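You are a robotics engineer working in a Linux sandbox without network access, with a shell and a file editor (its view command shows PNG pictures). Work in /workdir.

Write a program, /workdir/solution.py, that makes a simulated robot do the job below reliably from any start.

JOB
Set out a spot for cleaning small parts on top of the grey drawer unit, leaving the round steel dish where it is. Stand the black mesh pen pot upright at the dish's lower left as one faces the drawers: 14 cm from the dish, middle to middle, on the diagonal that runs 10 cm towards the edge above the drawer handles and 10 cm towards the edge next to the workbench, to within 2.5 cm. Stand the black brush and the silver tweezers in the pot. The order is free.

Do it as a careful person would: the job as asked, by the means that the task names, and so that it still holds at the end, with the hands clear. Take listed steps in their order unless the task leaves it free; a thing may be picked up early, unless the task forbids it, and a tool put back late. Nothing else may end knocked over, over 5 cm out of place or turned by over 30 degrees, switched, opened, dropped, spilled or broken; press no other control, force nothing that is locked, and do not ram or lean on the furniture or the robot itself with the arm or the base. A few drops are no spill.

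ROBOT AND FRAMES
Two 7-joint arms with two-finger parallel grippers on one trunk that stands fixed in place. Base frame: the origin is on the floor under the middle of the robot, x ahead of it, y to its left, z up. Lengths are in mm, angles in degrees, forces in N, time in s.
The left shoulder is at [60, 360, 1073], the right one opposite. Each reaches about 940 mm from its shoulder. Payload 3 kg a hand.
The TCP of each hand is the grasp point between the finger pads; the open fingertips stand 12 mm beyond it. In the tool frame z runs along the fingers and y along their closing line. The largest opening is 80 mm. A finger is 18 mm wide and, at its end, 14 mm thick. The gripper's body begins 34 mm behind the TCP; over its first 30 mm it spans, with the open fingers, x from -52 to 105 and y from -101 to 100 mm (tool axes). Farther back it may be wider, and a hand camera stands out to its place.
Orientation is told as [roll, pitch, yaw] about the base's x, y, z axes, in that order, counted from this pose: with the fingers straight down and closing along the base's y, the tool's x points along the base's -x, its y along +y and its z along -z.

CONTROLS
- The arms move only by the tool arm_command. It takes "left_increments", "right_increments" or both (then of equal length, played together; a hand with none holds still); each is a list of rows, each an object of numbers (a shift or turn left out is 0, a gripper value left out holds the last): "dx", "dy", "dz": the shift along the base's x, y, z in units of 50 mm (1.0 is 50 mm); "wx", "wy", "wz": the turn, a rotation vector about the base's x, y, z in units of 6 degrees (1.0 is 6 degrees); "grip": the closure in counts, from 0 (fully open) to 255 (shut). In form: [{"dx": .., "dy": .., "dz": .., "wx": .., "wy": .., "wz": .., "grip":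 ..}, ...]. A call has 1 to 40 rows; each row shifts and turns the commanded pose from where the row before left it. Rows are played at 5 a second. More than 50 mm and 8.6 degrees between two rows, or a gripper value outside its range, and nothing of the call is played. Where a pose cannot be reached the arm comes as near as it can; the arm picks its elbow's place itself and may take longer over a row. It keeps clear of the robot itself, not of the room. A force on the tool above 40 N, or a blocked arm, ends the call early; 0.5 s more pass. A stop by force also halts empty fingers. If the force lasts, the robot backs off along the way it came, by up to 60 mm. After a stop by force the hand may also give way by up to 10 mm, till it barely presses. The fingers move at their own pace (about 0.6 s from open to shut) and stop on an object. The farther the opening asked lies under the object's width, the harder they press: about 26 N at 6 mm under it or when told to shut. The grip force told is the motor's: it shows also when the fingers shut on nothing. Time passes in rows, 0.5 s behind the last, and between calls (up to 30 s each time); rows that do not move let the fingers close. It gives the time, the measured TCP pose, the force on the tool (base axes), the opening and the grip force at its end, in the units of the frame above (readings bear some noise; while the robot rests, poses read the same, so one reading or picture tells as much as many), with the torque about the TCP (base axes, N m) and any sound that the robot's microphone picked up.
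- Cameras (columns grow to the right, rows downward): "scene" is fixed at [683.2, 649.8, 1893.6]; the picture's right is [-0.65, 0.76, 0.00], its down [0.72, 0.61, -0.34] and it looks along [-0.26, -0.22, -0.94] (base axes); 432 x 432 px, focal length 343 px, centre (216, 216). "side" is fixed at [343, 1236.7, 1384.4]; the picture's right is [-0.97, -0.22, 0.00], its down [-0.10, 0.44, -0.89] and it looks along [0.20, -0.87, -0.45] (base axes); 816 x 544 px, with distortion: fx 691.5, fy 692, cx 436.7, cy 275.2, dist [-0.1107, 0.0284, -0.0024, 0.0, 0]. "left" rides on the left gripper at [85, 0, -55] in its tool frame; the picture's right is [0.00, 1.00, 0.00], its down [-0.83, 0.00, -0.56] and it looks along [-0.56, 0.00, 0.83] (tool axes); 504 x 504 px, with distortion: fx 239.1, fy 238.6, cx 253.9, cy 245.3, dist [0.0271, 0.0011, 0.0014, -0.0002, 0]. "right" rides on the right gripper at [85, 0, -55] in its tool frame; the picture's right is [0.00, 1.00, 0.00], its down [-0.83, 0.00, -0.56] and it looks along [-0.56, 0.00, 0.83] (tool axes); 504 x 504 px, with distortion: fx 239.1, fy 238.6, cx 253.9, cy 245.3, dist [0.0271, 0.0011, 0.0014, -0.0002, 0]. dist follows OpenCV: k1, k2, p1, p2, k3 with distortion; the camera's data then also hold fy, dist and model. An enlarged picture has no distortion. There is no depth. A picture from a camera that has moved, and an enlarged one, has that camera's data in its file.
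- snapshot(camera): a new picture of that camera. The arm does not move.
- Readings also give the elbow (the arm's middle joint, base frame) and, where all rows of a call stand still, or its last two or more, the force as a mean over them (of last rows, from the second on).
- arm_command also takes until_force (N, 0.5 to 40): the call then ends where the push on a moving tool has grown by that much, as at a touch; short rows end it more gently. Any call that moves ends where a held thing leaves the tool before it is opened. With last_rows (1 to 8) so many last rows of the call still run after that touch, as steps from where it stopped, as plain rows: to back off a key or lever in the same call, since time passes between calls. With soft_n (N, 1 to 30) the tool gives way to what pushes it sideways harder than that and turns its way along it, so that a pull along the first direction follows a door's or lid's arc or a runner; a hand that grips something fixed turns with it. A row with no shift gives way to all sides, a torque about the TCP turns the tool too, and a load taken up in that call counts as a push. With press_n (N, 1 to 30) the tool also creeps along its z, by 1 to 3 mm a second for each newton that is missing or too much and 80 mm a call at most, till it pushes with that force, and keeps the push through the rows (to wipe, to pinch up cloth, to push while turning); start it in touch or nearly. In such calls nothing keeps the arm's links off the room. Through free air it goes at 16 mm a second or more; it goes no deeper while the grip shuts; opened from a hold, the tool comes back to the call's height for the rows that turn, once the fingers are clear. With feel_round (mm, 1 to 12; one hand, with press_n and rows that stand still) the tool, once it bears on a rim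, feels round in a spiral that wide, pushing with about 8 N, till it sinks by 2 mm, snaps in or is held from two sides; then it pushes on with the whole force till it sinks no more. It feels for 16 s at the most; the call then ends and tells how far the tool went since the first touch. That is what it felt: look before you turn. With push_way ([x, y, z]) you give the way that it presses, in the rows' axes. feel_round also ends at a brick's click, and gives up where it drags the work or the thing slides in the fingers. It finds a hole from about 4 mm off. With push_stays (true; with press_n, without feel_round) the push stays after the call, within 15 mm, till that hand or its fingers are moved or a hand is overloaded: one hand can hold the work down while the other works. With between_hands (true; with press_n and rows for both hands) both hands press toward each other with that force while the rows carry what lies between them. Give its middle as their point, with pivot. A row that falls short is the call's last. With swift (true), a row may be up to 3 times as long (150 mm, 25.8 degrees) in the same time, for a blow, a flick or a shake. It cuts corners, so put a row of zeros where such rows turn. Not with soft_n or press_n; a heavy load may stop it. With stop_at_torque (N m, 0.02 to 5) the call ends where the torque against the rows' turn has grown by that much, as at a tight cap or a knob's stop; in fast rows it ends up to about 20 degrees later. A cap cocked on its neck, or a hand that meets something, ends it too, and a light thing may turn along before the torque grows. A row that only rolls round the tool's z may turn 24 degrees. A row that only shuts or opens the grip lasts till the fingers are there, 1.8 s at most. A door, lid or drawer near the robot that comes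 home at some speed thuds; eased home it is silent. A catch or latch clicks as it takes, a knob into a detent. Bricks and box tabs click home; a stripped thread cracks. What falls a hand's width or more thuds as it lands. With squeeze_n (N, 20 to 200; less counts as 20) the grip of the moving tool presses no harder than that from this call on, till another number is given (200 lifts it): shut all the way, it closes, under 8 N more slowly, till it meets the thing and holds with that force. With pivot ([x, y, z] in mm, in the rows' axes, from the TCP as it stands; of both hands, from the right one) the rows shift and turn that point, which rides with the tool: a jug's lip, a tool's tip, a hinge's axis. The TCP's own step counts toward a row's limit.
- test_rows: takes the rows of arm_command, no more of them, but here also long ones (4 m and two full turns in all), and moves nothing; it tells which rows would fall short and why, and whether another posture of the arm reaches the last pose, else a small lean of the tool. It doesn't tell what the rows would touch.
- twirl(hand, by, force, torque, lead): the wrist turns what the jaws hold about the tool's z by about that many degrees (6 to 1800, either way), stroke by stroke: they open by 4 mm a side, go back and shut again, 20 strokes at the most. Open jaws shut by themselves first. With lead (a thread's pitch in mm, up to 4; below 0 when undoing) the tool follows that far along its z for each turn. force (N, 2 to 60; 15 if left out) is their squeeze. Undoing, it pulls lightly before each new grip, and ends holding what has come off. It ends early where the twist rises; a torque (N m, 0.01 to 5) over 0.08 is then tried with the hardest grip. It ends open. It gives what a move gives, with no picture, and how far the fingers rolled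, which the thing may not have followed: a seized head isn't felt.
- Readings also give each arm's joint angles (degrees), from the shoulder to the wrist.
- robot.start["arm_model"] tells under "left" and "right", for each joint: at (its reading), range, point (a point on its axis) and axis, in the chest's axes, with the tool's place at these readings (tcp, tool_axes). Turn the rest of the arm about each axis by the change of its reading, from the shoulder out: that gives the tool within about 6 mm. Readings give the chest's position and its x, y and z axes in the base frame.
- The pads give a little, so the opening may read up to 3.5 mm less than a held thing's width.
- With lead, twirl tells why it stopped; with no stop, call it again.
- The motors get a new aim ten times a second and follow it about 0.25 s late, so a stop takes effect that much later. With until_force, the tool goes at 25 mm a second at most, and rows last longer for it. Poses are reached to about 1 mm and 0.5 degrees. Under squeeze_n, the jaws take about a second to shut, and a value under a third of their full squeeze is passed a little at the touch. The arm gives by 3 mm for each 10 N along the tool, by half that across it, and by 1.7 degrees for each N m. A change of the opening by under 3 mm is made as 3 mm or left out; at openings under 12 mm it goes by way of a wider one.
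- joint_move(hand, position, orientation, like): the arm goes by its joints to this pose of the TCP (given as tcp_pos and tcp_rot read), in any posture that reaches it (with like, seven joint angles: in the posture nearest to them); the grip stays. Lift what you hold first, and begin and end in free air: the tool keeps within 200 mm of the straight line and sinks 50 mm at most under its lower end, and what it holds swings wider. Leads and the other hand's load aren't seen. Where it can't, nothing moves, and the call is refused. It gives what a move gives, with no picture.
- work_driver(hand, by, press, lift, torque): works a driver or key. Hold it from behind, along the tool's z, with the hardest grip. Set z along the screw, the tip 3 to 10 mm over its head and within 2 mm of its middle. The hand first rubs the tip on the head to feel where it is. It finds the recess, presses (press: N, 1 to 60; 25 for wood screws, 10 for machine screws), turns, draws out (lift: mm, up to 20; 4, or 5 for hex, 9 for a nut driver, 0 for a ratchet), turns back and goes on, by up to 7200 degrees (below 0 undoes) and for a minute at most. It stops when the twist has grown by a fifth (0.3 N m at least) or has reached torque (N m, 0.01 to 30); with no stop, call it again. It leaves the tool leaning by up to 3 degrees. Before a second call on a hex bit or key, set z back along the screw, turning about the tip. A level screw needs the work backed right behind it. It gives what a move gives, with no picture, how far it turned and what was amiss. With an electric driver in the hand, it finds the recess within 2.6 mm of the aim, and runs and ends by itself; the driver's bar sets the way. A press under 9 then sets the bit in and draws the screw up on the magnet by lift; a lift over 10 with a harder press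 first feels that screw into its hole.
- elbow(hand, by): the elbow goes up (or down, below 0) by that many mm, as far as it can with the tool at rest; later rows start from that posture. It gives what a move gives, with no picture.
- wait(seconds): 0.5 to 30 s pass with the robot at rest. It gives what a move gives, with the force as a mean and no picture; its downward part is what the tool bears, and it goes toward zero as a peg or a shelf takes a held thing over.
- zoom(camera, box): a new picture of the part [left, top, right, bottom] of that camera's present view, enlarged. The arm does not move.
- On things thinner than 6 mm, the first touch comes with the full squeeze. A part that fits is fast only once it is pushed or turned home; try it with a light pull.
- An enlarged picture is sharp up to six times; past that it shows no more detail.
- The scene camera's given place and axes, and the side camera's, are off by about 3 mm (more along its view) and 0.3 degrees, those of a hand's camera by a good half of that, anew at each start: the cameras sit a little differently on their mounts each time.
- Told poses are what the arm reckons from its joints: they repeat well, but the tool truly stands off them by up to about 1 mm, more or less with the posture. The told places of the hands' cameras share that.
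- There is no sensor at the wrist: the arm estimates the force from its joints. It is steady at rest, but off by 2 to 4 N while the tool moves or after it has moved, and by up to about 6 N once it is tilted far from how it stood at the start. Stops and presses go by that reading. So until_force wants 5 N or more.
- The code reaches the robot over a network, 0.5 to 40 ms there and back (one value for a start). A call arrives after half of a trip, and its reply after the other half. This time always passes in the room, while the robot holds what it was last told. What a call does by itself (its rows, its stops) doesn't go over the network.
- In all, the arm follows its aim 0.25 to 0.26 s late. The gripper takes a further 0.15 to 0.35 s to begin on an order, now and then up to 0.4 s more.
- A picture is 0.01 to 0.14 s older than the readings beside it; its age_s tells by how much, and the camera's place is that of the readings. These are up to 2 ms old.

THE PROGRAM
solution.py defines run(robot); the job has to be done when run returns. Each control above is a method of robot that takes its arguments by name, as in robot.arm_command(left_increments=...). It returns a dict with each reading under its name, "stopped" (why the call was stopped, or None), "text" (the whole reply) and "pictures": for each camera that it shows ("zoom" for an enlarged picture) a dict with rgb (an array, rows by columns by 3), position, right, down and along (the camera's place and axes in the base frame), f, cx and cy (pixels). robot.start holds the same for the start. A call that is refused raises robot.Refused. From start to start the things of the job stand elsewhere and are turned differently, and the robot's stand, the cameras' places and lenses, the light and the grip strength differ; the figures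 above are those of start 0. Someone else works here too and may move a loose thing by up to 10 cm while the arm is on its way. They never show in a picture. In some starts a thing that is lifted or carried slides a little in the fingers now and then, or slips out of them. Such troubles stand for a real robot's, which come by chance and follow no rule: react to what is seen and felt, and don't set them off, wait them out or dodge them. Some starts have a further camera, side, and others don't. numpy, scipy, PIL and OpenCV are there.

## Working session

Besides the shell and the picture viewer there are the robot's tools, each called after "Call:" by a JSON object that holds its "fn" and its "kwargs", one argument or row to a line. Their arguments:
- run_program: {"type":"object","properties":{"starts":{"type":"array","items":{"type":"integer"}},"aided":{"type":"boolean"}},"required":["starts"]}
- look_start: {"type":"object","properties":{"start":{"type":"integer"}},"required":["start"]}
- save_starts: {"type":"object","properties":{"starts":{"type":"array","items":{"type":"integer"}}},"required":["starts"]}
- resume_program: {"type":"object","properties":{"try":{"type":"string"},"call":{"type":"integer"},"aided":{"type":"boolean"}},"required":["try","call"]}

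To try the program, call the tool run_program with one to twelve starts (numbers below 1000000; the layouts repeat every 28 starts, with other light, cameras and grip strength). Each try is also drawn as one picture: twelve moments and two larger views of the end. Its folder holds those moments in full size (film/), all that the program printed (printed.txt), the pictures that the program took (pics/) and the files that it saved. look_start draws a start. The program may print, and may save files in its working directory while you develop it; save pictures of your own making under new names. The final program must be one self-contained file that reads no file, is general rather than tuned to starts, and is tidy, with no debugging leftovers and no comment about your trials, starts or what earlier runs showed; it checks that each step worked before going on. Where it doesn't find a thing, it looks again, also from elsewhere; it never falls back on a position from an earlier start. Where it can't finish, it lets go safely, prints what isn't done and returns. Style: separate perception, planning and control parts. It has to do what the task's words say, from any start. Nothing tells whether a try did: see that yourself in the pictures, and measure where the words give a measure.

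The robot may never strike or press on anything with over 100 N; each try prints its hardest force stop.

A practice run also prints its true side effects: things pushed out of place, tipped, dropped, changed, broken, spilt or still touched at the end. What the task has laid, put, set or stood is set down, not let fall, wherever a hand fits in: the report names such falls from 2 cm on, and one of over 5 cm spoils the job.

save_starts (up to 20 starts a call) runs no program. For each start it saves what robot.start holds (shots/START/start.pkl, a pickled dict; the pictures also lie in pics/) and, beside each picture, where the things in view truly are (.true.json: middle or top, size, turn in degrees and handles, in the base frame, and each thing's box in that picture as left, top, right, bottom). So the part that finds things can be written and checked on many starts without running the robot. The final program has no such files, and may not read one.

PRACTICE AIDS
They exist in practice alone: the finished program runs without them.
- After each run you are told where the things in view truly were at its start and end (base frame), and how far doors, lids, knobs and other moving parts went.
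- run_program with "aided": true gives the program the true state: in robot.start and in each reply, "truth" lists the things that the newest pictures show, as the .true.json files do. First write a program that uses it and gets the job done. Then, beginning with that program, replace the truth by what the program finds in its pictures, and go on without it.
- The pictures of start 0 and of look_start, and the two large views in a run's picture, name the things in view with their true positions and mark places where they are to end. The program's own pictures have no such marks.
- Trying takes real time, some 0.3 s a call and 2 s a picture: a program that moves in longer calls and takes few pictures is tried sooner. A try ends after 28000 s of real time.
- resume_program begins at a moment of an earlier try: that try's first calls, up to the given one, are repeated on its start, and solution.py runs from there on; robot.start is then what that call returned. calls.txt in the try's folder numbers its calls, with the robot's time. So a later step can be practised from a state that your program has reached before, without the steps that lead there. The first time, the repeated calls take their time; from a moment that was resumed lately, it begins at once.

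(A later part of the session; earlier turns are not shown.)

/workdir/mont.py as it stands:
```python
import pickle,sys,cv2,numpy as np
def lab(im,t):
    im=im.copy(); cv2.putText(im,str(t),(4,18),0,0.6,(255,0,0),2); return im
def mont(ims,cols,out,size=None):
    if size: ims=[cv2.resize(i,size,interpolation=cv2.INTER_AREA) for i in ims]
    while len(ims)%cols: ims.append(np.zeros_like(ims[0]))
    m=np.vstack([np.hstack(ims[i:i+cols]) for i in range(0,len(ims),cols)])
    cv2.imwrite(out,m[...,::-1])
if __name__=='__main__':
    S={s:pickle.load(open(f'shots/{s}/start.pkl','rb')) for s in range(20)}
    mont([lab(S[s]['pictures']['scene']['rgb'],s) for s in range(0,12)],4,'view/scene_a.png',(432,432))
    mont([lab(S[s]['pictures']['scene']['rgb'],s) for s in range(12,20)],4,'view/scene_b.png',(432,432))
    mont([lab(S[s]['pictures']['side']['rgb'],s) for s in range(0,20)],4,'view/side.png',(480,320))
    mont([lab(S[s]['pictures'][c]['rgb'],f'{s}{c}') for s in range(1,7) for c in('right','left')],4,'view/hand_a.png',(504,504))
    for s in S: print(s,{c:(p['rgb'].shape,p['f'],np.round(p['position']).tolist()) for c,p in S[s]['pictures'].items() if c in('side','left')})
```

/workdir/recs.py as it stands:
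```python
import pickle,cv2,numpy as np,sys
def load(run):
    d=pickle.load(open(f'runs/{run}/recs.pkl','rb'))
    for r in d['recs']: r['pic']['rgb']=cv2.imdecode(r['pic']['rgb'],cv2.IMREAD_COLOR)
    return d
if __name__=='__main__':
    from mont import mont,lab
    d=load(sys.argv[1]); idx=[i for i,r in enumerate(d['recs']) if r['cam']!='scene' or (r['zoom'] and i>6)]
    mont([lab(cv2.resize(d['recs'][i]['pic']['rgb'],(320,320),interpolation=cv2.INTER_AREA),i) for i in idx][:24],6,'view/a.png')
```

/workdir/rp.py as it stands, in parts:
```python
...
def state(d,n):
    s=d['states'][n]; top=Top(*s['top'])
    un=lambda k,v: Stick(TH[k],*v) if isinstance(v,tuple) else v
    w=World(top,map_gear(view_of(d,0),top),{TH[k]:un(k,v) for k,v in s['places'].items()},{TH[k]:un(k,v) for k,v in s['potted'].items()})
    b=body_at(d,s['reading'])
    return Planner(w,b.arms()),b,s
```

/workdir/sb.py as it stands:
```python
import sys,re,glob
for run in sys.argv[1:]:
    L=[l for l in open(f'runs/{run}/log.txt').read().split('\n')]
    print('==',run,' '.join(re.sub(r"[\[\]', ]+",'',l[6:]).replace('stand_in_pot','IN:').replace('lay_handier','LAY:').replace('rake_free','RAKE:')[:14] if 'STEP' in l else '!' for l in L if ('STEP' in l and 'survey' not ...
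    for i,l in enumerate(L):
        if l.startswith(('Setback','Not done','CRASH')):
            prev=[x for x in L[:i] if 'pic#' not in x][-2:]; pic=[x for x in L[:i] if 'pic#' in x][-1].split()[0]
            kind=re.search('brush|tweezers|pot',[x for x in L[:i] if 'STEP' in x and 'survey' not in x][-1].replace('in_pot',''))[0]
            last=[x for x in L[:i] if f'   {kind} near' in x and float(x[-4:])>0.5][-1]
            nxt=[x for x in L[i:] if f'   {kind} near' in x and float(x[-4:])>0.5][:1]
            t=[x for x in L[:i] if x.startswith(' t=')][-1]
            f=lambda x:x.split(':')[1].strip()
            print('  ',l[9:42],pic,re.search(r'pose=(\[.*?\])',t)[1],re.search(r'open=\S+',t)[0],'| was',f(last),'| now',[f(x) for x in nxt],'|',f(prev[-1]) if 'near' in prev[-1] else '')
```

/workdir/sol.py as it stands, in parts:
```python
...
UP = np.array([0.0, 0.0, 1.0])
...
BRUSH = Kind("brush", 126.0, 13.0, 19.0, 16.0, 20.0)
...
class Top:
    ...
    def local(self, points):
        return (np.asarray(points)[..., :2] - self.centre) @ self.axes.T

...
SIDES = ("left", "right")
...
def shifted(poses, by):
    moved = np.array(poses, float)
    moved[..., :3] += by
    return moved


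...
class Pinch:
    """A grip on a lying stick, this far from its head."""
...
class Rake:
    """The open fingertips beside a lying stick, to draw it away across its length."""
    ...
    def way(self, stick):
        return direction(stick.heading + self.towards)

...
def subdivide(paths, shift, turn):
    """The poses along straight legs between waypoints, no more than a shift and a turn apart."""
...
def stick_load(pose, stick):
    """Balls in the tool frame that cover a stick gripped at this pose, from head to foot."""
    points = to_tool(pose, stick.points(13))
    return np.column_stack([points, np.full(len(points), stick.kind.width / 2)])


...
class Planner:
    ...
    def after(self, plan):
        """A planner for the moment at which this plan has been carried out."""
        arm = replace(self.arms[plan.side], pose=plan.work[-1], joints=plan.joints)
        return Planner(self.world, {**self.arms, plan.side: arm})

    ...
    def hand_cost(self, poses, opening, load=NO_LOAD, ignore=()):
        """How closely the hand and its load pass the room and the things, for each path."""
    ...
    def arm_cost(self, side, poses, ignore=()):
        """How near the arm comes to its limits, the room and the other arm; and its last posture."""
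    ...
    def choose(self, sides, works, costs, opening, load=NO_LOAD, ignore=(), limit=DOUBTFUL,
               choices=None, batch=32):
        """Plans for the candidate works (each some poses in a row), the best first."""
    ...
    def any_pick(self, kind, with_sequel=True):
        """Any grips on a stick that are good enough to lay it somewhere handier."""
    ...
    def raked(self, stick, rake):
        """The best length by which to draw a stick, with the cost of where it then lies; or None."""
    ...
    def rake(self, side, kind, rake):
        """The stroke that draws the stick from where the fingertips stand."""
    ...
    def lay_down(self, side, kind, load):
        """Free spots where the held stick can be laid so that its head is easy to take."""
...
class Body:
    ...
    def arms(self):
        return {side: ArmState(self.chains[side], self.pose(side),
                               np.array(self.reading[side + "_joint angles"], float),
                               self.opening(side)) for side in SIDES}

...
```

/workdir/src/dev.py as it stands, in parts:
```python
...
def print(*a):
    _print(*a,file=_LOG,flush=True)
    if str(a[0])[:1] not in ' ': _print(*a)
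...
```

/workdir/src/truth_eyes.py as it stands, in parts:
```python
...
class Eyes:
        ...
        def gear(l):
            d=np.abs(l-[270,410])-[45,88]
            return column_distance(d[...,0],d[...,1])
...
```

Call:
{"fn": "run_program", "kwargs": {
  "starts": [40,41,42,43,44,45,46,47,56,57,62,67]
}}

```text
start 40: the program ran to its end; ended at 146 s after 115 calls; force stops 0; side effects: none; picture: runs/012_start40/film.png
truly, at the start (base frame, mm): pen pot middle [438.0, -163.0, 849.0], turned 168.0 degrees; top of the drawer unit top [658.0, -106.0, 800.0], turned 135.0 degrees; antistatic brush middle [872.0, -165.0, 809.0], turned -24.0 degrees; tweezers middle [321.0, -82.0, 803.0], turned -98.0 degrees; steel parts dish middle [646.0, -98.0, 815.0], turned 135.0 degrees; extractor fan middle [759.0, 372.0, 896.0], turned to -0.0 degrees (shut 0.0, open 360.0)
truly, at the end (base frame, mm): pen pot middle [647.0, 44.0, 849.0], turned 169.0 degrees; top of the drawer unit top [658.0, -106.0, 800.0], turned 135.0 degrees; antistatic brush middle [640.0, 58.0, 866.0], turned 37.0 degrees; tweezers middle [653.0, 52.0, 858.0], turned -133.0 degrees; sponge middle [495.0, 566.0, 816.0]
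truly, parts that move: extractor fan turns from 0 (shut) to 360 (open) degrees: -0 at the start, -0 to -0 on the way, -0 at the end; top drawer slides from 0 (shut) to 475 (open) mm: 0 at the start, 0 to 0 on the way, 0 at the end; second drawer slides from 0 (shut) to 475 (open) mm: 0 at the start, 0 to 0 on the way, 0 at the end; extractor key slides from 0 (shut) to 2 (open) mm: -0 at the start, -0 to -0 on the way, -0 at the end; third drawer slides from 0 (shut) to 475 (open) mm: 0 at the start, 0 to 0 on the way, 0 at the end

start 41: the program ran to its end; ended at 139 s after 115 calls; force stops 0; side effects: none; picture: runs/012_start41/film.png
truly, at the start (base frame, mm): pen pot middle [466.0, -36.0, 849.0], turned 139.0 degrees; top of the drawer unit top [658.0, -106.0, 800.0], turned 135.0 degrees; antistatic brush middle [700.0, 169.0, 809.0], turned 129.0 degrees; tweezers middle [478.0, 110.0, 803.0], turned 66.0 degrees; extractor fan middle [759.0, 372.0, 896.0], turned to -0.0 degrees (shut 0.0, open 360.0); extractor key middle [693.0, 356.0, 828.0], slid to -0.0 (shut 0.0, open 2.0); fume extractor middle [757.0, 375.0, 890.0], turned -135.0 degrees; steel parts dish middle [725.0, -104.0, 815.0], turned 135.0 degrees
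truly, at the end (base frame, mm): pen pot middle [728.0, 38.0, 849.0], turned 140.0 degrees; top of the drawer unit top [658.0, -106.0, 800.0], turned 135.0 degrees; antistatic brush middle [729.0, 28.0, 863.0], turned 7.0 degrees; tweezers middle [718.0, 39.0, 857.0], turned -13.0 degrees; sponge middle [495.0, 566.0, 816.0]
truly, parts that move: extractor fan turns from 0 (shut) to 360 (open) degrees: -0 at the start, -0 to -0 on the way, -0 at the end; extractor key slides from 0 (shut) to 2 (open) mm: -0 at the start, -0 to -0 on the way, -0 at the end; top drawer slides from 0 (shut) to 475 (open) mm: 0 at the start, 0 to 0 on the way, 0 at the end; second drawer slides from 0 (shut) to 475 (open) mm: 0 at the start, 0 to 0 on the way, 0 at the end; temperature dial turns from 0 (shut) to 250 (open) degrees: 0 at the start, 0 to 0 on the way, 0 at the end; third drawer slides from 0 (shut) to 475 (open) mm: 0 at the start, 0 to 0 on the way, 0 at the end
Setback: the tweezers is not in the fingers

start 42: the program ran to its end; ended at 148 s after 115 calls; force stops 0; side effects: none; picture: runs/012_start42/film.png
truly, at the start (base frame, mm): pen pot middle [466.0, -200.0, 849.0], turned -56.0 degrees; top of the drawer unit top [693.0, -141.0, 800.0], turned 135.0 degrees; antistatic brush middle [821.0, -121.0, 809.0], turned 146.0 degrees; tweezers middle [467.0, -50.0, 803.0], turned 59.0 degrees; extractor fan middle [795.0, 337.0, 896.0], turned to -0.0 degrees (shut 0.0, open 360.0); extractor key middle [728.0, 321.0, 828.0], slid to -0.0 (shut 0.0, open 2.0); fume extractor middle [792.0, 339.0, 890.0], turned -135.0 degrees; steel parts dish middle [703.0, -274.0, 815.0], turned 135.0 degrees
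truly, at the end (base frame, mm): pen pot middle [701.0, -132.0, 849.0], turned -53.0 degrees; top of the drawer unit top [693.0, -141.0, 800.0], turned 135.0 degrees; antistatic brush middle [693.0, -132.0, 863.0], turned 89.0 degrees; tweezers middle [707.0, -140.0, 857.0], turned 129.0 degrees; sponge middle [530.0, 530.0, 816.0]
truly, parts that move: extractor fan turns from 0 (shut) to 360 (open) degrees: -0 at the start, -0 to -0 on the way, -0 at the end; extractor key slides from 0 (shut) to 2 (open) mm: -0 at the start, -0 to -0 on the way, -0 at the end; top drawer slides from 0 (shut) to 475 (open) mm: 0 at the start, 0 to 0 on the way, 0 at the end; second drawer slides from 0 (shut) to 475 (open) mm: 0 at the start, 0 to 0 on the way, 0 at the end; third drawer slides from 0 (shut) to 475 (open) mm: 0 at the start, 0 to 0 on the way, 0 at the end

start 43: the program ran to its end; ended at 147 s after 114 calls; force stops 0; side effects: none; picture: runs/012_start43/film.png
truly, at the start (base frame, mm): pen pot middle [477.0, -156.0, 849.0], turned 117.0 degrees; top of the drawer unit top [658.0, -106.0, 800.0], turned 135.0 degrees; antistatic brush middle [771.0, 92.0, 809.0], turned 115.0 degrees; tweezers middle [435.0, 63.0, 803.0], turned -5.0 degrees; steel parts dish middle [677.0, -94.0, 815.0], turned 135.0 degrees; extractor fan middle [759.0, 372.0, 896.0], turned to -0.0 degrees (shut 0.0, open 360.0); extractor key middle [693.0, 356.0, 828.0], slid to -0.0 (shut 0.0, open 2.0); fume extractor middle [757.0, 375.0, 890.0], turned -135.0 degrees
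truly, at the end (base frame, mm): pen pot middle [678.0, 42.0, 849.0], turned 120.0 degrees; top of the drawer unit top [658.0, -106.0, 800.0], turned 135.0 degrees; antistatic brush middle [667.0, 46.0, 863.0], turned 58.0 degrees; tweezers middle [683.0, 42.0, 855.0], turned -110.0 degrees; sponge middle [495.0, 566.0, 816.0]
truly, parts that move: extractor fan turns from 0 (shut) to 360 (open) degrees: -0 at the start, -0 to -0 on the way, -0 at the end; extractor key slides from 0 (shut) to 2 (open) mm: -0 at the start, -0 to -0 on the way, -0 at the end; top drawer slides from 0 (shut) to 475 (open) mm: 0 at the start, 0 to 0 on the way, 0 at the end; second drawer slides from 0 (shut) to 475 (open) mm: 0 at the start, 0 to 0 on the way, 0 at the end; third drawer slides from 0 (shut) to 475 (open) mm: 0 at the start, 0 to 0 on the way, 0 at the end

start 44: the program ran to its end; ended at 163 s after 117 calls; force stops 0; side effects: none; picture: runs/012_start44/film.png
truly, at the start (base frame, mm): pen pot middle [394.0, -42.0, 849.0], turned -65.0 degrees; top of the drawer unit top [622.0, -141.0, 800.0], turned 135.0 degrees; antistatic brush middle [771.0, -192.0, 809.0], turned -23.0 degrees; tweezers middle [329.0, -147.0, 803.0], turned -48.0 degrees; extractor fan middle [724.0, 337.0, 896.0], turned to -0.0 degrees (shut 0.0, open 360.0); steel parts dish middle [637.0, -262.0, 815.0], turned 135.0 degrees; extractor key middle [658.0, 321.0, 828.0], slid to -0.0 (shut 0.0, open 2.0); fume extractor middle [721.0, 339.0, 890.0], turned -135.0 degrees
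truly, at the end (base frame, mm): pen pot middle [639.0, -125.0, 849.0], turned -63.0 degrees; top of the drawer unit top [622.0, -141.0, 800.0], turned 135.0 degrees; antistatic brush middle [630.0, -131.0, 861.0], turned 135.0 degrees; tweezers middle [628.0, -133.0, 863.0], turned -51.0 degrees; sponge middle [460.0, 530.0, 816.0]; alcohol pad tin middle [541.0, 470.0, 809.0], turned -135.0 degrees
truly, parts that move: extractor fan turns from 0 (shut) to 360 (open) degrees: -0 at the start, -0 to -0 on the way, -0 at the end; extractor key slides from 0 (shut) to 2 (open) mm: -0 at the start, -0 to -0 on the way, -0 at the end; top drawer slides from 0 (shut) to 475 (open) mm: 0 at the start, 0 to 0 on the way, 0 at the end; second drawer slides from 0 (shut) to 475 (open) mm: 0 at the start, 0 to 0 on the way, 0 at the end; third drawer slides from 0 (shut) to 475 (open) mm: 0 at the start, 0 to 0 on the way, 0 at the end

start 45: the program ran to its end; ended at 163 s after 128 calls; force stops 0; side effects: none; picture: runs/012_start45/film.png
truly, at the start (base frame, mm): pen pot middle [494.0, 99.0, 849.0], turned 36.0 degrees; top of the drawer unit top [693.0, -71.0, 800.0], turned 135.0 degrees; antistatic brush middle [831.0, -181.0, 809.0], turned -153.0 degrees; tweezers middle [529.0, -41.0, 803.0], turned 16.0 degrees; steel parts dish middle [699.0, -80.0, 815.0], turned 135.0 degrees
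truly, at the end (base frame, mm): pen pot middle [701.0, 65.0, 849.0], turned 45.0 degrees; top of the drawer unit top [693.0, -71.0, 800.0], turned 135.0 degrees; antistatic brush middle [709.0, 69.0, 863.0], turned 114.0 degrees; tweezers middle [700.0, 63.0, 855.0], turned 76.0 degrees
truly, parts that move: top drawer slides from 0 (shut) to 475 (open) mm: 0 at the start, 0 to 0 on the way, 0 at the end; extractor key slides from 0 (shut) to 2 (open) mm: -0 at the start, -0 to -0 on the way, -0 at the end; extractor fan turns from 0 (shut) to 360 (open) degrees: -0 at the start, -0 to -0 on the way, -0 at the end; second drawer slides from 0 (shut) to 475 (open) mm: 0 at the start, 0 to 0 on the way, 0 at the end; third drawer slides from 0 (shut) to 475 (open) mm: 0 at the start, 0 to 0 on the way, 0 at the end
Setback: the tweezers is no longer where it was

start 46: the program ran to its end; ended at 121 s after 96 calls; force stops 0; side effects: none; picture: runs/012_start46/film.png
truly, at the start (base frame, mm): pen pot middle [351.0, -175.0, 849.0], turned -171.0 degrees; top of the drawer unit top [622.0, -141.0, 800.0], turned 135.0 degrees; antistatic brush middle [793.0, -100.0, 809.0], turned 100.0 degrees; tweezers middle [518.0, -6.0, 803.0], turned 29.0 degrees; steel parts dish middle [598.0, -269.0, 815.0], turned 135.0 degrees
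truly, at the end (base frame, mm): pen pot middle [598.0, -128.0, 849.0], turned -175.0 degrees; top of the drawer unit top [622.0, -141.0, 800.0], turned 135.0 degrees; antistatic brush middle [594.0, -113.0, 863.0], turned 7.0 degrees; tweezers middle [600.0, -129.0, 855.0], turned 93.0 degrees; sponge middle [460.0, 530.0, 816.0]; alcohol pad tin middle [541.0, 470.0, 809.0], turned -135.0 degrees
truly, parts that move: top drawer slides from 0 (shut) to 475 (open) mm: 0 at the start, 0 to 0 on the way, 0 at the end; second drawer slides from 0 (shut) to 475 (open) mm: 0 at the start, 0 to 0 on the way, 0 at the end; third drawer slides from 0 (shut) to 475 (open) mm: 0 at the start, 0 to 0 on the way, 0 at the end

start 47: the program ran to its end; ended at 103 s after 82 calls; force stops 0; side effects: none; picture: runs/012_start47/film.png
truly, at the start (base frame, mm): pen pot middle [346.0, -78.0, 849.0], turned -143.0 degrees; top of the drawer unit top [658.0, -106.0, 800.0], turned 135.0 degrees; antistatic brush middle [852.0, -100.0, 809.0], turned -53.0 degrees; tweezers middle [441.0, -33.0, 803.0], turned -28.0 degrees; steel parts dish middle [677.0, -92.0, 815.0], turned 135.0 degrees; extractor fan middle [759.0, 372.0, 896.0], turned to -0.0 degrees (shut 0.0, open 360.0); extractor key middle [693.0, 356.0, 828.0], slid to -0.0 (shut 0.0, open 2.0); fume extractor middle [757.0, 375.0, 890.0], turned -135.0 degrees
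truly, at the end (base frame, mm): pen pot middle [682.0, 52.0, 849.0], turned -146.0 degrees; top of the drawer unit top [658.0, -106.0, 800.0], turned 135.0 degrees; antistatic brush middle [880.0, -78.0, 809.0], turned -47.0 degrees; tweezers middle [685.0, 63.0, 859.0], turned -106.0 degrees; sponge middle [495.0, 566.0, 816.0]
truly, parts that move: extractor fan turns from 0 (shut) to 360 (open) degrees: -0 at the start, -0 to -0 on the way, -0 at the end; extractor key slides from 0 (shut) to 2 (open) mm: -0 at the start, -0 to -0 on the way, -0 at the end; top drawer slides from 0 (shut) to 475 (open) mm: 0 at the start, 0 to 0 on the way, 0 at the end; second drawer slides from 0 (shut) to 475 (open) mm: 0 at the start, 0 to 0 on the way, 0 at the end; temperature dial turns from 0 (shut) to 250 (open) degrees: 0 at the start, 0 to 0 on the way, 0 at the end; third drawer slides from 0 (shut) to 475 (open) mm: 0 at the start, 0 to 0 on the way, 0 at the end
Not done: the brush could not be stood in the pot

start 56: the program ran to its end; ended at 128 s after 110 calls; force stops 0; side effects: none; picture: runs/012_start56/film.png
truly, at the start (base frame, mm): pen pot middle [346.0, 257.0, 849.0], turned 73.0 degrees; top of the drawer unit top [540.0, 440.0, 800.0], turned -180.0 degrees; antistatic brush middle [624.0, 664.0, 809.0], turned -28.0 degrees; tweezers middle [375.0, 521.0, 803.0], turned 117.0 degrees; steel parts dish middle [525.0, 277.0, 815.0], turned 180.0 degrees
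truly, at the end (base frame, mm): pen pot middle [431.0, 380.0, 849.0], turned 75.0 degrees; top of the drawer unit top [540.0, 440.0, 800.0], turned -180.0 degrees; antistatic brush middle [439.0, 383.0, 862.0], turned -70.0 degrees; tweezers middle [433.0, 367.0, 859.0], turned 118.0 degrees; steel parts dish middle [525.0, 277.0, 815.0], turned 180.0 degrees
truly, parts that move: top drawer slides from 0 (shut) to 475 (open) mm: 0 at the start, 0 to 0 on the way, 0 at the end; second drawer slides from 0 (shut) to 475 (open) mm: 0 at the start, 0 to 0 on the way, 0 at the end; third drawer slides from 0 (shut) to 475 (open) mm: 0 at the start, 0 to 0 on the way, 0 at the end; extractor key slides from 0 (shut) to 2 (open) mm: -0 at the start, -0 to -0 on the way, -0 at the end; extractor fan turns from 0 (shut) to 360 (open) degrees: -0 at the start, -0 to -0 on the way, -0 at the end
Setback: the tweezers is no longer where it was

start 57: the program ran to its end; ended at 529 s after 354 calls; force stops 0; side effects: none; picture: runs/012_start57/film.png
truly, at the start (base frame, mm): pen pot middle [540.0, 28.0, 849.0], turned 24.0 degrees; top of the drawer unit top [728.0, -106.0, 800.0], turned 135.0 degrees; antistatic brush middle [878.0, 19.0, 809.0], turned 154.0 degrees; tweezers middle [501.0, -192.0, 803.0], turned -45.0 degrees; extractor key middle [764.0, 356.0, 828.0], slid to -0.0 (shut 0.0, open 2.0); extractor fan middle [830.0, 372.0, 896.0], turned to -0.0 degrees (shut 0.0, open 360.0)
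truly, at the end (base frame, mm): pen pot middle [687.0, 50.0, 849.0], turned 27.0 degrees; top of the drawer unit top [728.0, -106.0, 800.0], turned 135.0 degrees; antistatic brush middle [878.0, 19.0, 809.0], turned 154.0 degrees; tweezers middle [689.0, 62.0, 859.0], turned -103.0 degrees
truly, parts that move: extractor key slides from 0 (shut) to 2 (open) mm: -0 at the start, -0 to -0 on the way, -0 at the end; extractor fan turns from 0 (shut) to 360 (open) degrees: -0 at the start, -0 to -0 on the way, -0 at the end; top drawer slides from 0 (shut) to 475 (open) mm: 0 at the start, 0 to 0 on the way, 0 at the end; second drawer slides from 0 (shut) to 475 (open) mm: 0 at the start, 0 to 0 on the way, 0 at the end; third drawer slides from 0 (shut) to 475 (open) mm: 0 at the start, 0 to 0 on the way, 0 at the end; temperature dial turns from 0 (shut) to 250 (open) degrees: 0 at the start, 0 to 0 on the way, 0 at the end
Setback: the tweezers is no longer where it was
Setback: the brush is no longer where it was
Setback: the brush is no longer where it was
Setback: the brush is no longer where it was
Setback: the brush is no longer where it was
Setback: the brush is no longer where it was
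Setback: the brush is no longer where it was
Setback: the brush is no longer where it was
Setback: the brush is no longer where it was
Setback: the brush is no longer where it was
Setback: the brush is no longer where it was
Setback: the brush is no longer where it was
Setback: the brush is no longer where it was
Setback: the brush is no longer where it was
Setback: the brush is no longer where it was
Setback: the brush is no longer where it was
Setback: the brush is no longer where it was
Setback: the brush is no longer where it was
Setback: the brush is no longer where it was
Setback: the brush is no longer where it was
Setback: the brush is no longer where it was
Setback: the brush is no longer where it was
Not done: the brush could not be stood in the pot

start 62: the program ran to its end; ended at 154 s after 121 calls; force stops 0; side effects: none; picture: runs/012_start62/film.png
truly, at the start (base frame, mm): pen pot middle [492.0, -112.0, 849.0], turned 75.0 degrees; top of the drawer unit top [693.0, -141.0, 800.0], turned 135.0 degrees; antistatic brush middle [836.0, -316.0, 809.0], turned -98.0 degrees; tweezers middle [592.0, 143.0, 803.0], turned -10.0 degrees; fume extractor middle [792.0, 339.0, 890.0], turned -135.0 degrees; extractor key middle [728.0, 321.0, 828.0], slid to -0.0 (shut 0.0, open 2.0); steel parts dish middle [692.0, -187.0, 815.0], turned 135.0 degrees
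truly, at the end (base frame, mm): pen pot middle [696.0, -50.0, 849.0], turned 68.0 degrees; top of the drawer unit top [693.0, -141.0, 800.0], turned 135.0 degrees; antistatic brush middle [698.0, -57.0, 862.0], turned 16.0 degrees; tweezers middle [706.0, -46.0, 858.0], turned -168.0 degrees; sponge middle [530.0, 530.0, 816.0]
truly, parts that move: extractor key slides from 0 (shut) to 2 (open) mm: -0 at the start, -0 to -0 on the way, -0 at the end; top drawer slides from 0 (shut) to 475 (open) mm: 0 at the start, 0 to 0 on the way, 0 at the end; second drawer slides from 0 (shut) to 475 (open) mm: 0 at the start, 0 to 0 on the way, 0 at the end; extractor fan turns from 0 (shut) to 360 (open) degrees: -0 at the start, -0 to -0 on the way, -0 at the end

start 67: the program ran to its end; ended at 122 s after 93 calls; force stops 0; side effects: none; picture: runs/012_start67/film.png
truly, at the start (base frame, mm): pen pot middle [471.0, -75.0, 849.0], turned -91.0 degrees; top of the drawer unit top [693.0, -71.0, 800.0], turned 135.0 degrees; antistatic brush middle [631.0, 50.0, 809.0], turned -160.0 degrees; tweezers middle [369.0, 9.0, 803.0], turned 36.0 degrees; extractor fan middle [795.0, 408.0, 896.0], turned to -0.0 degrees (shut 0.0, open 360.0); steel parts dish middle [795.0, -100.0, 815.0], turned 135.0 degrees
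truly, at the end (base frame, mm): pen pot middle [798.0, 41.0, 849.0], turned -30.0 degrees; top of the drawer unit top [693.0, -71.0, 800.0], turned 135.0 degrees; antistatic brush middle [786.0, 33.0, 864.0], turned -46.0 degrees; tweezers middle [803.0, 41.0, 855.0], turned 111.0 degrees
truly, parts that move: extractor fan turns from 0 (shut) to 360 (open) degrees: -0 at the start, -0 to -0 on the way, -0 at the end; top drawer slides from 0 (shut) to 475 (open) mm: 0 at the start, 0 to 0 on the way, 0 at the end; second drawer slides from 0 (shut) to 475 (open) mm: 0 at the start, 0 to 0 on the way, 0 at the end; extractor key slides from 0 (shut) to 2 (open) mm: -0 at the start, -0 to -0 on the way, -0 at the end; third drawer slides from 0 (shut) to 475 (open) mm: 0 at the start, 0 to 0 on the way, 0 at the end
```

```bash
cd /workdir && grep -v "pic#" runs/012_start47/log.txt | cut -c1-200 | tail -22; echo; grep -n "STEP\|Setback\|brush near.*r25\|plans" runs/012_start57/log.txt | cut -c1-190 | sed -n 14,44p; cat sh2.py rp.py
```

```text
 plans S8 0 [] -> None cpu 28.9
 plans S9 0 [] -> None cpu 29.5
 plans S10 2 [('r', 1.21), ('r', 1.54)] -> ([0], Rake(towards=-90.0, behind=34.0, pitch=-20.0, flipped=False, opening=50.0)) cpu 30.2
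 STEP rake_free ['brush', '']
 t=89.6 r n=18  pose=[823.1, -124.7, 892.0, 37.2, -0.2, -20.2] q=[0, 51, 22, 78, -14, 36, -16] F=[0.0, -1.2, 2.3] open=50.2  
   brush near [854.0, -101.0] r25: c=[851.1, -98.3] h=126.8 s=0.57
 t=90.9 r n=3  pose=[821.4, -120.7, 837.6, 37.2, -0.1, -20.0] q=[2, 56, 20, 77, -15, 31, -15] F=[-0.9, -0.1, 0.4] open=50.2  
 t=93.7 r n=11 UF pose=[820.0, -121.1, 816.5, 36.7, -0.1, -20.0] q=[2, 58, 19, 76, -15, 30, -15] F=[-1.1, 0.2, 1.6] open=50.2  
 plans S11 1 [('r', 1.04)] -> ([0], Stick(kind=Kind(name='brush', length=126.0, width=13.0, height=19.0, grip_at=16.0, release=20.0), head=array([ 920.85139093, -124.8480478 ,  803.        ]), foot=ar
 t=96.7 r n=12 UF pose=[867.6, -85.7, 817.8, 36.7, 0.1, -20.0] q=[9, 73, 19, 47, -14, 43, -16] F=[-0.8, -0.8, 3.7] open=50.2  
 t=98.6 r n=7  pose=[855.8, -94.2, 876.2, 36.6, 0.0, -19.8] q=[6, 62, 19, 60, -14, 42, -15] F=[0.0, -0.5, 0.4] open=50.2  
 STEP survey []
 plans S12 8 [('r', 0.71), ('r', 1.19), ('r', 20.59), ('r', 20.87)] -> ([0], None) cpu 30.4
 t=103.0 r n=19  pose=[329.3, -380.6, 1179.9, -0.2, 0.3, -0.1] q=[-15, -54, 7, 147, 6, 87, -11] F=[-0.3, 0.5, 0.4] open=50.2  
   dish near [682.0, -91.0] r30: [681.7, -90.9] s=0.75
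   pot near [684.0, 52.0] r30: [683.8, 52.0] s=0.83
   mouth change 1
   brush near [883.0, -74.0] r30: c=[881.7, -78.9] h=132.9 s=0.73
 plans S13 0 [] -> None cpu 30.6
 plans S14 0 [] -> None cpu 31.3
 plans S15 0 [] -> None cpu 32.1
Not done: the brush could not be stood in the pot

85: plans S7 4 [('r', 0.35), ('r', 0.6), ('l', 0.58), ('l', 0.79)] -> ([0], Pinch(along=16.0, pitch=35.0, flipped=False, opening=36.0)) cpu 18.4
86: STEP stand_in_pot ['tweezers', '']
97: plans S8 63 [('r', 1.41), ('r', 1.42), ('r', 1.44), ('r', 1.44)] -> ([0], None) cpu 20.4
106: STEP survey []
107: plans S9 8 [('r', 0.32), ('r', 0.61), ('r', 0.8), ('r', 1.08)] -> ([0], None) cpu 20.5
136: plans S10 0 [] -> None cpu 37.0
137: plans S11 2 [('l', 3.33), ('l', 4.13)] -> ([0], Pinch(along=np.float64(14.0), pitch=15.0, flipped=False, opening=36.0)) cpu 38.6
138: STEP lay_handier ['brush', '']
141:   brush near [880.0, 14.0] r25: c=[877.5, 20.3] h=-25.7 s=0.79
144:   brush near [878.0, 20.0] r25: c=[879.4, 19.5] h=-25.8 s=0.78
147:   brush near [879.0, 19.0] r25: c=[863.4, 27.6] h=-26.3 s=0.79
148:Setback: the brush is no longer where it was
149: STEP survey []
150: plans S12 8 [('l', 1.46), ('l', 1.93), ('l', 20.57), ('l', 20.67)] -> ([0], None) cpu 39.1
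161: plans S13 0 [] -> None cpu 39.4
162: plans S14 2 [('l', 3.35), ('l', 4.15)] -> ([0], Pinch(along=np.float64(14.0), pitch=15.0, flipped=False, opening=36.0)) cpu 41.0
163: STEP lay_handier ['brush', '']
166:   brush near [880.0, 14.0] r25: c=[878.5, 19.6] h=-25.9 s=0.78
169:   brush near [879.0, 20.0] r25: c=[878.9, 19.7] h=-25.9 s=0.79
172:   brush near [879.0, 20.0] r25: c=[863.3, 27.8] h=-26.0 s=0.79
173:Setback: the brush is no longer where it was
174: STEP survey []
175: plans S15 8 [('l', 1.87), ('l', 2.37), ('l', 20.97), ('l', 21.06)] -> ([0], None) cpu 41.5
186: plans S16 0 [] -> None cpu 41.8
187: plans S17 2 [('l', 3.51), ('l', 4.26)] -> ([0], Pinch(along=np.float64(14.0), pitch=15.0, flipped=False, opening=36.0)) cpu 43.5
188: STEP lay_handier ['brush', '']
191:   brush near [880.0, 14.0] r25: c=[877.4, 20.6] h=-26.0 s=0.79
194:   brush near [877.0, 21.0] r25: c=[879.0, 19.8] h=-25.9 s=0.78
197:   brush near [879.0, 20.0] r25: c=[862.5, 27.4] h=-26.0 s=0.79
198:Setback: the brush is no longer where it was
199: STEP survey []
import sys,cv2,numpy as np,recs,functools
from mont import mont,lab
load=functools.cache(recs.load); ims=[]
for a in sys.argv[1:]:
    if '_' in a: run=a; continue
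    ims.append((f'{run[9:]}#{a}',load(run)['recs'][int(a)]['pic']['rgb']))
S=480 if len(ims)<=6 else 370
mont([lab(cv2.resize(im,(S,S),interpolation=cv2.INTER_AREA),n) for n,im in ims],min(len(ims),3 if len(ims)<=6 else 4),'view/a.png')
"""offline replay of planner states"""
import recs,numpy as np,sol
from sol import *
TH={t.name:t for t in (DISH,POT,TWEEZERS,BRUSH)}
class R: pass
def body_at(d,reading):
    r=R(); r.start=d['start']; b=Body(r); b.reading=reading; return b
def view_of(d,i,offset=0.0):
    r=d['recs'][i]; b=body_at(d,r['reading'])
    return View(r['pic'],offset).without([p for a in b.arms().values() for p in a.outlines()])
def state(d,n):
    s=d['states'][n]; top=Top(*s['top'])
    un=lambda k,v: Stick(TH[k],*v) if isinstance(v,tuple) else v
    w=World(top,map_gear(view_of(d,0),top),{TH[k]:un(k,v) for k,v in s['places'].items()},{TH[k]:un(k,v) for k,v in s['potted'].items()})
    b=body_at(d,s['reading'])
    return Planner(w,b.arms()),b,s
```

```bash
cd /workdir && sed -n 138,148p runs/012_start57/log.txt | grep pic; grep -n "pic#" runs/012_start47/log.txt | tail -7; grep "brush near" runs/012_start47/log.txt | awk '$NF>"s=0.5"' | head -4
```

```text
  pic#42 left
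  pic#43 left
  pic#44 left
110:  pic#35 scene zoom
117:  pic#36 right
120:  pic#37 right
122:  pic#38 right
129:  pic#39 scene zoom
131:  pic#40 scene zoom
134:  pic#41 scene zoom
   brush near [657.0, -109.0] r135: c=[850.5, -108.7] h=126.4 s=0.68
   brush near [851.0, -109.0] r30: c=[850.6, -108.5] h=127.4 s=0.74
   brush near [854.0, -101.0] r30: c=[853.7, -100.5] h=127.5 s=0.73
   brush near [854.0, -100.0] r30: c=[853.7, -100.6] h=127.5 s=0.73
```

```bash
cd /workdir && python sh2.py 012_start57 42 43 44 012_start47 36 38 41
```

```text
(no output)
```

View /workdir/view/a.png

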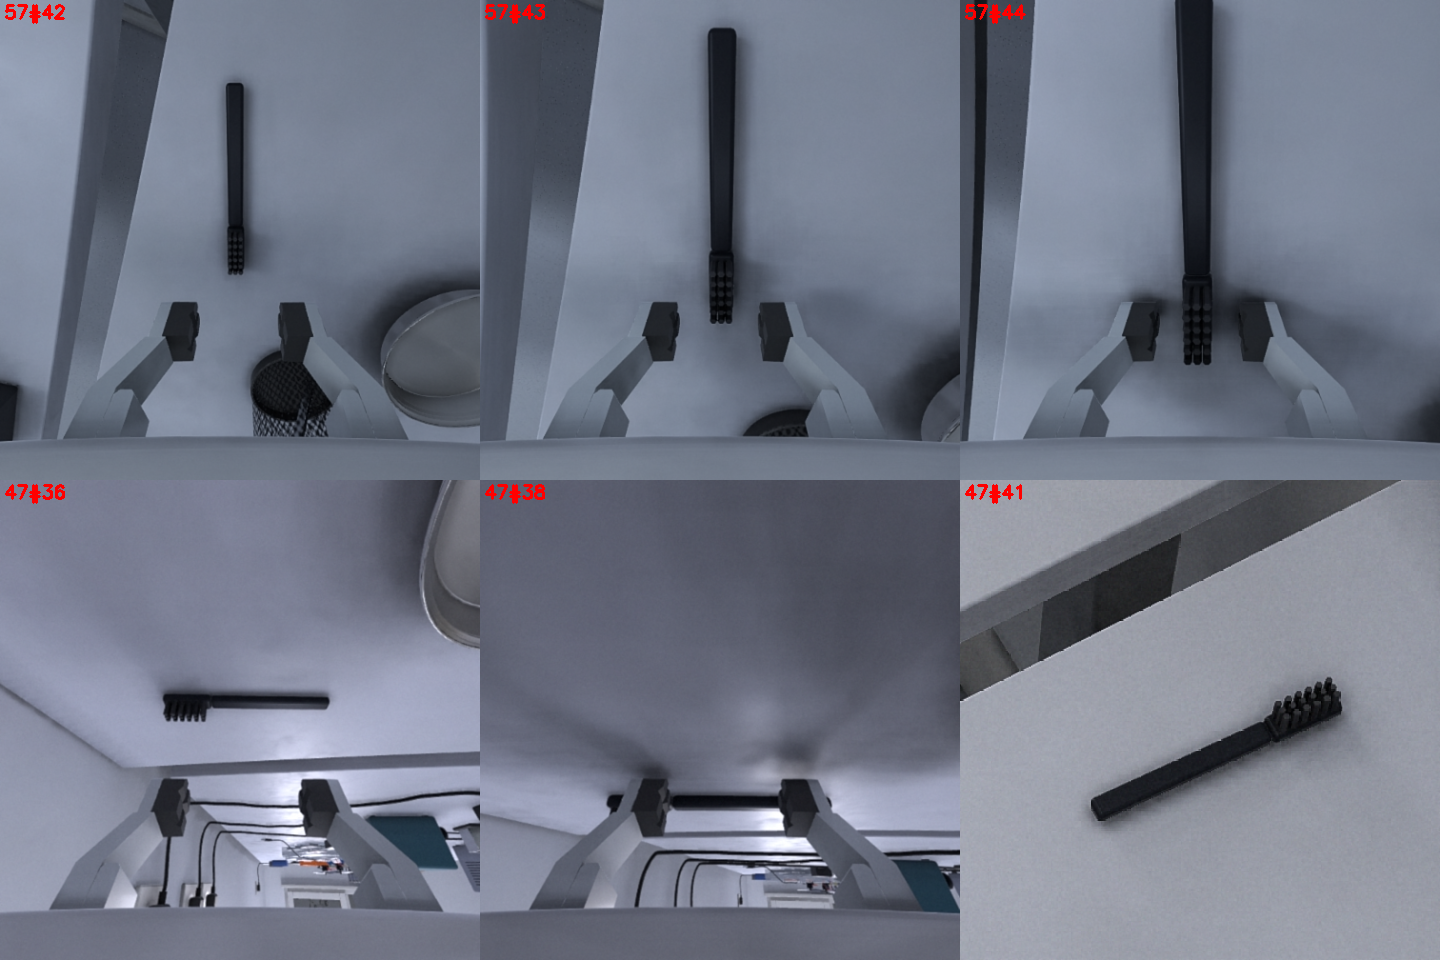

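```bash
cd /workdir && cat > t47.py <<'E'
from rp import *
import sys
d=recs.load('012_start47')
p,b,s=state(d,9)
w=p.world; st=w.places[BRUSH]
print('brush local',w.top.local(st.head),w.top.local(st.foot),'pot',w.top.local(w.pot),'dish',w.top.local(w.dish))
pl=p.any_pick(BRUSH,False); print([(q.side,round(q.cost,2),q.choice) for q in pl[:6]])
for q in pl[:4]:
    a=p.after(q); print(len(a.lay_down(q.side,BRUSH,stick_load(q.work[-1],st))))
for g in [Pinch(63,0.,False),Pinch(63,0.,True),Pinch(16,35.),Pinch(112,15.,True)]:
    pose=g.pose(st); print(g,p.hand_cost(pose[None,None],36,ignore=(BRUSH,)))
    for side in SIDES:
        pl=p.choose([side],[[shifted(pose,UP*75),pose]],np.zeros(1),36,ignore=(BRUSH,),limit=np.inf); print('  ',side,[(round(x.cost,2),np.round(x.joints)) for x in pl[:1]])
G=np.array([[w.gear(np.array([[f,l]],float))[0] for f in range(-300,301,60)] for l in range(500,200,-40)]); print(G.round().astype(int))
E
python t47.py; grep "STEP\|plans" runs/009_start19/log.txt | cut -c1-170 | tail -14
```

```text
brush local [-195.60413144  136.27591876] [-70.68361427 152.73387705] pot [ 94.94150778 132.17479156] dish [-4.70563932 29.69981786]
[]
Pinch(along=63, pitch=0.0, flipped=False, opening=36.0) [0.]
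   left [(np.float64(20.95), array([ 30.,  80.,  -0.,   9.,   0., 111., -22.]))]
   right [(np.float64(20.85), array([17., 78.,  2., 28., -2., 73., 71.]))]
Pinch(along=63, pitch=0.0, flipped=True, opening=36.0) [0.]
   left [(np.float64(21.11), array([ 30.,  60.,  -0.,  31.,   0.,  84., 157.]))]
   right [(np.float64(21.1), array([  18.,   87.,    0.,   23.,   -0.,   83., -109.]))]
Pinch(along=16, pitch=35.0, flipped=False, opening=36.0) [inf]
   left []
   right []
Pinch(along=112, pitch=15.0, flipped=True, opening=36.0) [0.]
   left [(np.float64(21.52), array([ 29.,  97.,  14.,  16.,  -7.,  74., 153.]))]
   right [(np.float64(21.04), array([ 23.,  81.,   3.,  26., -19.,  70., -98.]))]
[[-31  28  57  87 116  91  45  28  35 -18  -2]
 [-13  30  90 122 150 116  80  68  42 -18 -12]
 [-18  24  84 144 185 145 118  96  36 -22 -12]
 [-17  30  87 146 205 178 155  97  39 -18 -12]
 [-12  30  90 150 210 214 162 102  42 -18 -11]
 [ 18  43  97 154 213 226 167 110  57  18  19]
 [ 58  72 115 168 223 237 182 129  83  58  58]
 [ 98 107 141 188 240 253 201 154 115  98  98]]
 STEP lay_handier ['brush', '']
 plans S23 111 [('r', 1.6), ('r', 1.75), ('r', 1.87), ('r', 2.0)] -> ([0], None) cpu 49.8
 STEP survey []
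 plans S24 8 [('r', 1.1), ('r', 1.19), ('r', 1.34), ('r', 1.43)] -> ([0], None) cpu 49.8
 plans S25 2 [('r', 1.28), ('r', 1.4)] -> ([0], Pinch(along=16.0, pitch=40.0, flipped=False, opening=36.0)) cpu 53.7
 STEP stand_in_pot ['brush', '']
 plans S26 47 [('r', 4.77), ('r', 4.93), ('r', 5.08), ('r', 5.08)] -> ([0], None) cpu 54.8
 STEP survey []
 plans S27 8 [('r', 0.36), ('r', 0.52), ('r', 2.23), ('r', 2.38)] -> ([0], None) cpu 54.9
 plans S28 2 [('r', 1.45), ('r', 1.77)] -> ([0], Pinch(along=16.0, pitch=35.0, flipped=False, opening=36.0)) cpu 57.1
 STEP stand_in_pot ['brush', '']
 plans S29 46 [('r', 4.88), ('r', 5.01), ('r', 5.12), ('r', 5.19)] -> ([0], None) cpu 58.2
 STEP survey []
 plans S30 8 [('r', 0.48), ('r', 0.92), ('r', 1.62), ('r', 2.1)] -> ([0], None) cpu 58.3
```

```bash
cd /workdir && python sb.py 009_start19 | head -1; grep "plans" runs/009_start19/log.txt | grep -i "rake\|along=np" | cut -c1-200; cat > t47.py <<'E'
from rp import *
d=recs.load('012_start47')
p,b,s=state(d,10)
w=p.world; st=w.places[BRUSH]
for opt in product((90.0, -90.0), (34.0, 22.0), (0.0, -20.0, 20.0, -40.0, 40.0), (False, True)):
    r=Rake(*opt); k=p.raked(st,r); pose=r.pose(st)
    if opt[1]!=34: continue
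    out=[]
    for side in SIDES:
        pl=p.choose([side],[[shifted(pose,UP*75),pose]],np.zeros(1),50,ignore=(BRUSH,),limit=np.inf)
        out.append((round(float(pl[0].cost),2),int(pl[0].joints[3]),len(p.after(pl[0]).rake(side,BRUSH,r))) if pl else None)
    print(opt,None if k is None else np.round(k,2),p.hand_cost(pose[None,None],50).round(2),out)
E
python t47.py
```

```text
== 009_start19 move_pot684.05 IN:tweezers RAKE:brush LAY:brush ! LAY:brush ! LAY:brush ! IN:brush ! IN:brush
 plans S10 2 [('r', 1.25), ('r', 1.63)] -> ([0], Rake(towards=-90.0, behind=34.0, pitch=-20.0, flipped=False, opening=50.0)) cpu 30.4
 plans S14 2 [('l', 2.79), ('l', 3.36)] -> ([0], Pinch(along=np.float64(112.0), pitch=15.0, flipped=True, opening=36.0)) cpu 35.9
 plans S18 2 [('l', 2.81), ('l', 3.61)] -> ([0], Pinch(along=np.float64(87.5), pitch=15.0, flipped=True, opening=36.0)) cpu 42.8
 plans S22 4 [('r', 1.82), ('r', 2.04), ('l', 2.37), ('l', 2.97)] -> ([0], Pinch(along=np.float64(63.0), pitch=15.0, flipped=True, opening=36.0)) cpu 48.6
(90.0, 34.0, 0.0, False) [ 0.3 60. ] [0.] [(21.01, 7, 0), (21.05, 13, 0)]
(90.0, 34.0, 0.0, True) [ 0.3 60. ] [0.] [(21.04, 9, 0), (20.96, 13, 0)]
(90.0, 34.0, -20.0, False) [ 0.3 60. ] [0.] [(21.47, 11, 0), (21.54, 19, 0)]
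(90.0, 34.0, -20.0, True) [ 0.3 60. ] [0.04] [(21.29, 33, 0), (20.49, 29, 0)]
(90.0, 34.0, 20.0, False) [ 0.3 60. ] [0.04] [(21.32, 13, 0), (20.65, 28, 0)]
(90.0, 34.0, 20.0, True) [ 0.3 60. ] [0.] [(21.33, 43, 0), (21.45, 18, 0)]
(90.0, 34.0, -40.0, False) [ 0.3 60. ] [inf] [None, None]
(90.0, 34.0, -40.0, True) [ 0.3 60. ] [inf] [None, None]
(90.0, 34.0, 40.0, False) [ 0.3 60. ] [0.71] [None, (1.07, 62, 0)]
(90.0, 34.0, 40.0, True) [ 0.3 60. ] [0.] [(21.55, 11, 0), (21.72, 20, 0)]
(-90.0, 34.0, 0.0, False) [ 0.63 40.  ] [0.] [(20.99, 30, 0), (20.45, 17, 0)]
(-90.0, 34.0, 0.0, True) [ 0.63 40.  ] [0.] [(21.1, 28, 0), (20.59, 35, 0)]
(-90.0, 34.0, -20.0, False) [ 0.63 40.  ] [0.02] [(21.31, 36, 0), (0.36, 75, 1)]
(-90.0, 34.0, -20.0, True) [ 0.63 40.  ] [0.04] [(21.4, 21, 0), (21.33, 40, 0)]
(-90.0, 34.0, 20.0, False) [ 0.63 40.  ] [0.04] [(21.31, 22, 0), (21.71, 44, 0)]
(-90.0, 34.0, 20.0, True) [ 0.63 40.  ] [0.02] [(21.19, 27, 0), (0.7, 74, 1)]
(-90.0, 34.0, -40.0, False) [ 0.63 40.  ] [inf] [None, None]
(-90.0, 34.0, -40.0, True) [ 0.63 40.  ] [inf] [None, None]
(-90.0, 34.0, 40.0, False) [ 0.63 40.  ] [0.71] [(21.41, 45, 0), (21.49, 35, 0)]
(-90.0, 34.0, 40.0, True) [ 0.63 40.  ] [inf] [None, None]
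```

```bash
cd /workdir && python sb.py 012_start41 012_start45 012_start56 | cut -c1-250; grep -B14 "Setback" runs/012_start41/log.txt | grep -v pic# | cut -c1-170; cat ed.py; cat > t47.py <<'E'
from rp import *
d=recs.load('012_start47')
p,b,s=state(d,10)
w=p.world; st=w.places[BRUSH]
r=Rake(90.0, 34.0, 40.0, False); pose=r.pose(st)
pl=p.choose(['right'],[[shifted(pose,UP*75),pose]],np.zeros(1),50,ignore=(BRUSH,),limit=np.inf)
a=p.after(pl[0]); start=a.arms['right'].pose
print(pl[0].joints.round(), a.arms['right'].chain.limits.T)
for L in (20,40,60,80):
    path=subdivide(np.array([[start,shifted(start,L*r.way(st))]]),15,8)
    c,j=a.arm_cost('right',path,(BRUSH,)); print(L,c,j.round(),a.hand_cost(path,50,ignore=(BRUSH,)))
E
python t47.py
```

```text
== 012_start41 move_pot719.04 IN:tweezers ! LAY:brush IN:brush
   the tweezers is not in the finger pic#21 [731.0, 40.9, 913.9, -45.0, 0.0, -37.3] open=0.0 | was c=[480.4, 112.2] h=66.3 s=0.84 | now [] | 
== 012_start45 move_pot701.06 IN:tweezers ! IN:tweezers LAY:brush IN:brush
   the tweezers is no longer where i pic#20 [488.2, -54.2, 838.8, -163.6, 0.0, 34.8] open=35.7 | was c=[592.0, -35.3] h=17.6 s=0.76 | now ['c=[621.0, -26.6] h=18.4 s=0.76'] | c=[592.0, -35.3] h=17.6 s=0.76
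== 012_start56 move_pot424.03 LAY:tweezers ! IN:tweezers IN:brush
   the tweezers is no longer where i pic#22 [377.2, 519.8, 837.0, 117.1, 0.2, 14.9] open=35.9 | was c=[377.0, 519.4] h=117.0 s=0.77 | now ['c=[321.0, 595.5] h=116.8 s=0.75'] | c=[349.4, 545.4] h=120.5 s=0.37
   tweezers near [480.0, 111.0] r25: c=[479.2, 110.2] h=66.3 s=0.84
 t=46.3 l n=12 UF pose=[462.7, 69.7, 816.1, -113.7, -0.1, 35.1] q=[29, 26, 15, 126, -50, 56, -31] F=[-0.2, 0.0, 0.6] open=36.1  
   tweezers near [479.0, 110.0] r25: c=[480.4, 112.2] h=66.3 s=0.84
 t=48.0 l n=1  pose=[462.7, 69.8, 816.2, -114.3, -0.2, 34.6] q=[29, 26, 15, 126, -50, 55, -32] F=[-0.2, 0.2, -0.4] open=3.0  
 plans S6 71 [('l', 1.08), ('l', 1.1), ('l', 1.1), ('l', 1.12)] -> ([0], None) cpu 13.1
 t=49.6 l n=3  pose=[462.3, 69.8, 840.8, -114.1, -0.2, 34.5] q=[28, 22, 16, 127, -48, 57, -34] F=[0.3, -0.2, -1.6] open=3.0  
 t=54.4 l n=21  pose=[741.3, 31.2, 1013.5, -44.5, 0.2, -37.2] q=[7, 29, 21, 102, 12, 16, -33] F=[-0.7, 0.7, 0.7] open=3.0  
   pot near [730.0, 41.0] r10: [726.5, 42.4] s=1.00
 t=55.1 l n=1  pose=[738.6, 34.4, 1015.5, -45.3, -0.3, -37.4] q=[6, 28, 22, 103, 14, 16, -35] F=[-0.7, 0.2, 0.6] open=3.0  
 t=57.8 l n=21 UF pose=[734.2, 37.3, 959.4, -45.0, 0.0, -37.3] q=[5, 33, 23, 105, 14, 10, -37] F=[0.4, 1.2, 0.3] open=0.0 STOP stopped in row 12 (left hand): the held thi
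 t=60.3 l n=10 UF pose=[731.0, 40.9, 913.9, -45.0, 0.0, -37.3] q=[4, 38, 24, 106, 13, 5, -39] F=[0.4, 1.5, 0.9] open=0.0  
Setback: the tweezers is not in the fingers
def sub(path,pairs):
    s=open(path).read()
    for a,b in pairs:
        assert s.count(a)==1,(path,a,s.count(a))
        s=s.replace(a,b)
    open(path,'w').write(s)
[  -6.   75.   36.   62.  -36.   15. -190.] [[-164.  -99. -164.    6. -164.  -33. -209.]
 [ 164.   99.  164.  174.  164.  179.  119.]]
20 [0.36630348] [[  -8.   71.   35.   70.  -38.   12. -188.]] [0.]
40 [0.39959544] [[ -10.   68.   34.   77.  -39.    8. -186.]] [0.00902149]
60 [0.4319153] [[ -12.   65.   33.   83.  -40.    5. -184.]] [inf]
80 [0.43308337] [[ -14.   62.   32.   88.  -41.    3. -183.]] [inf]
```

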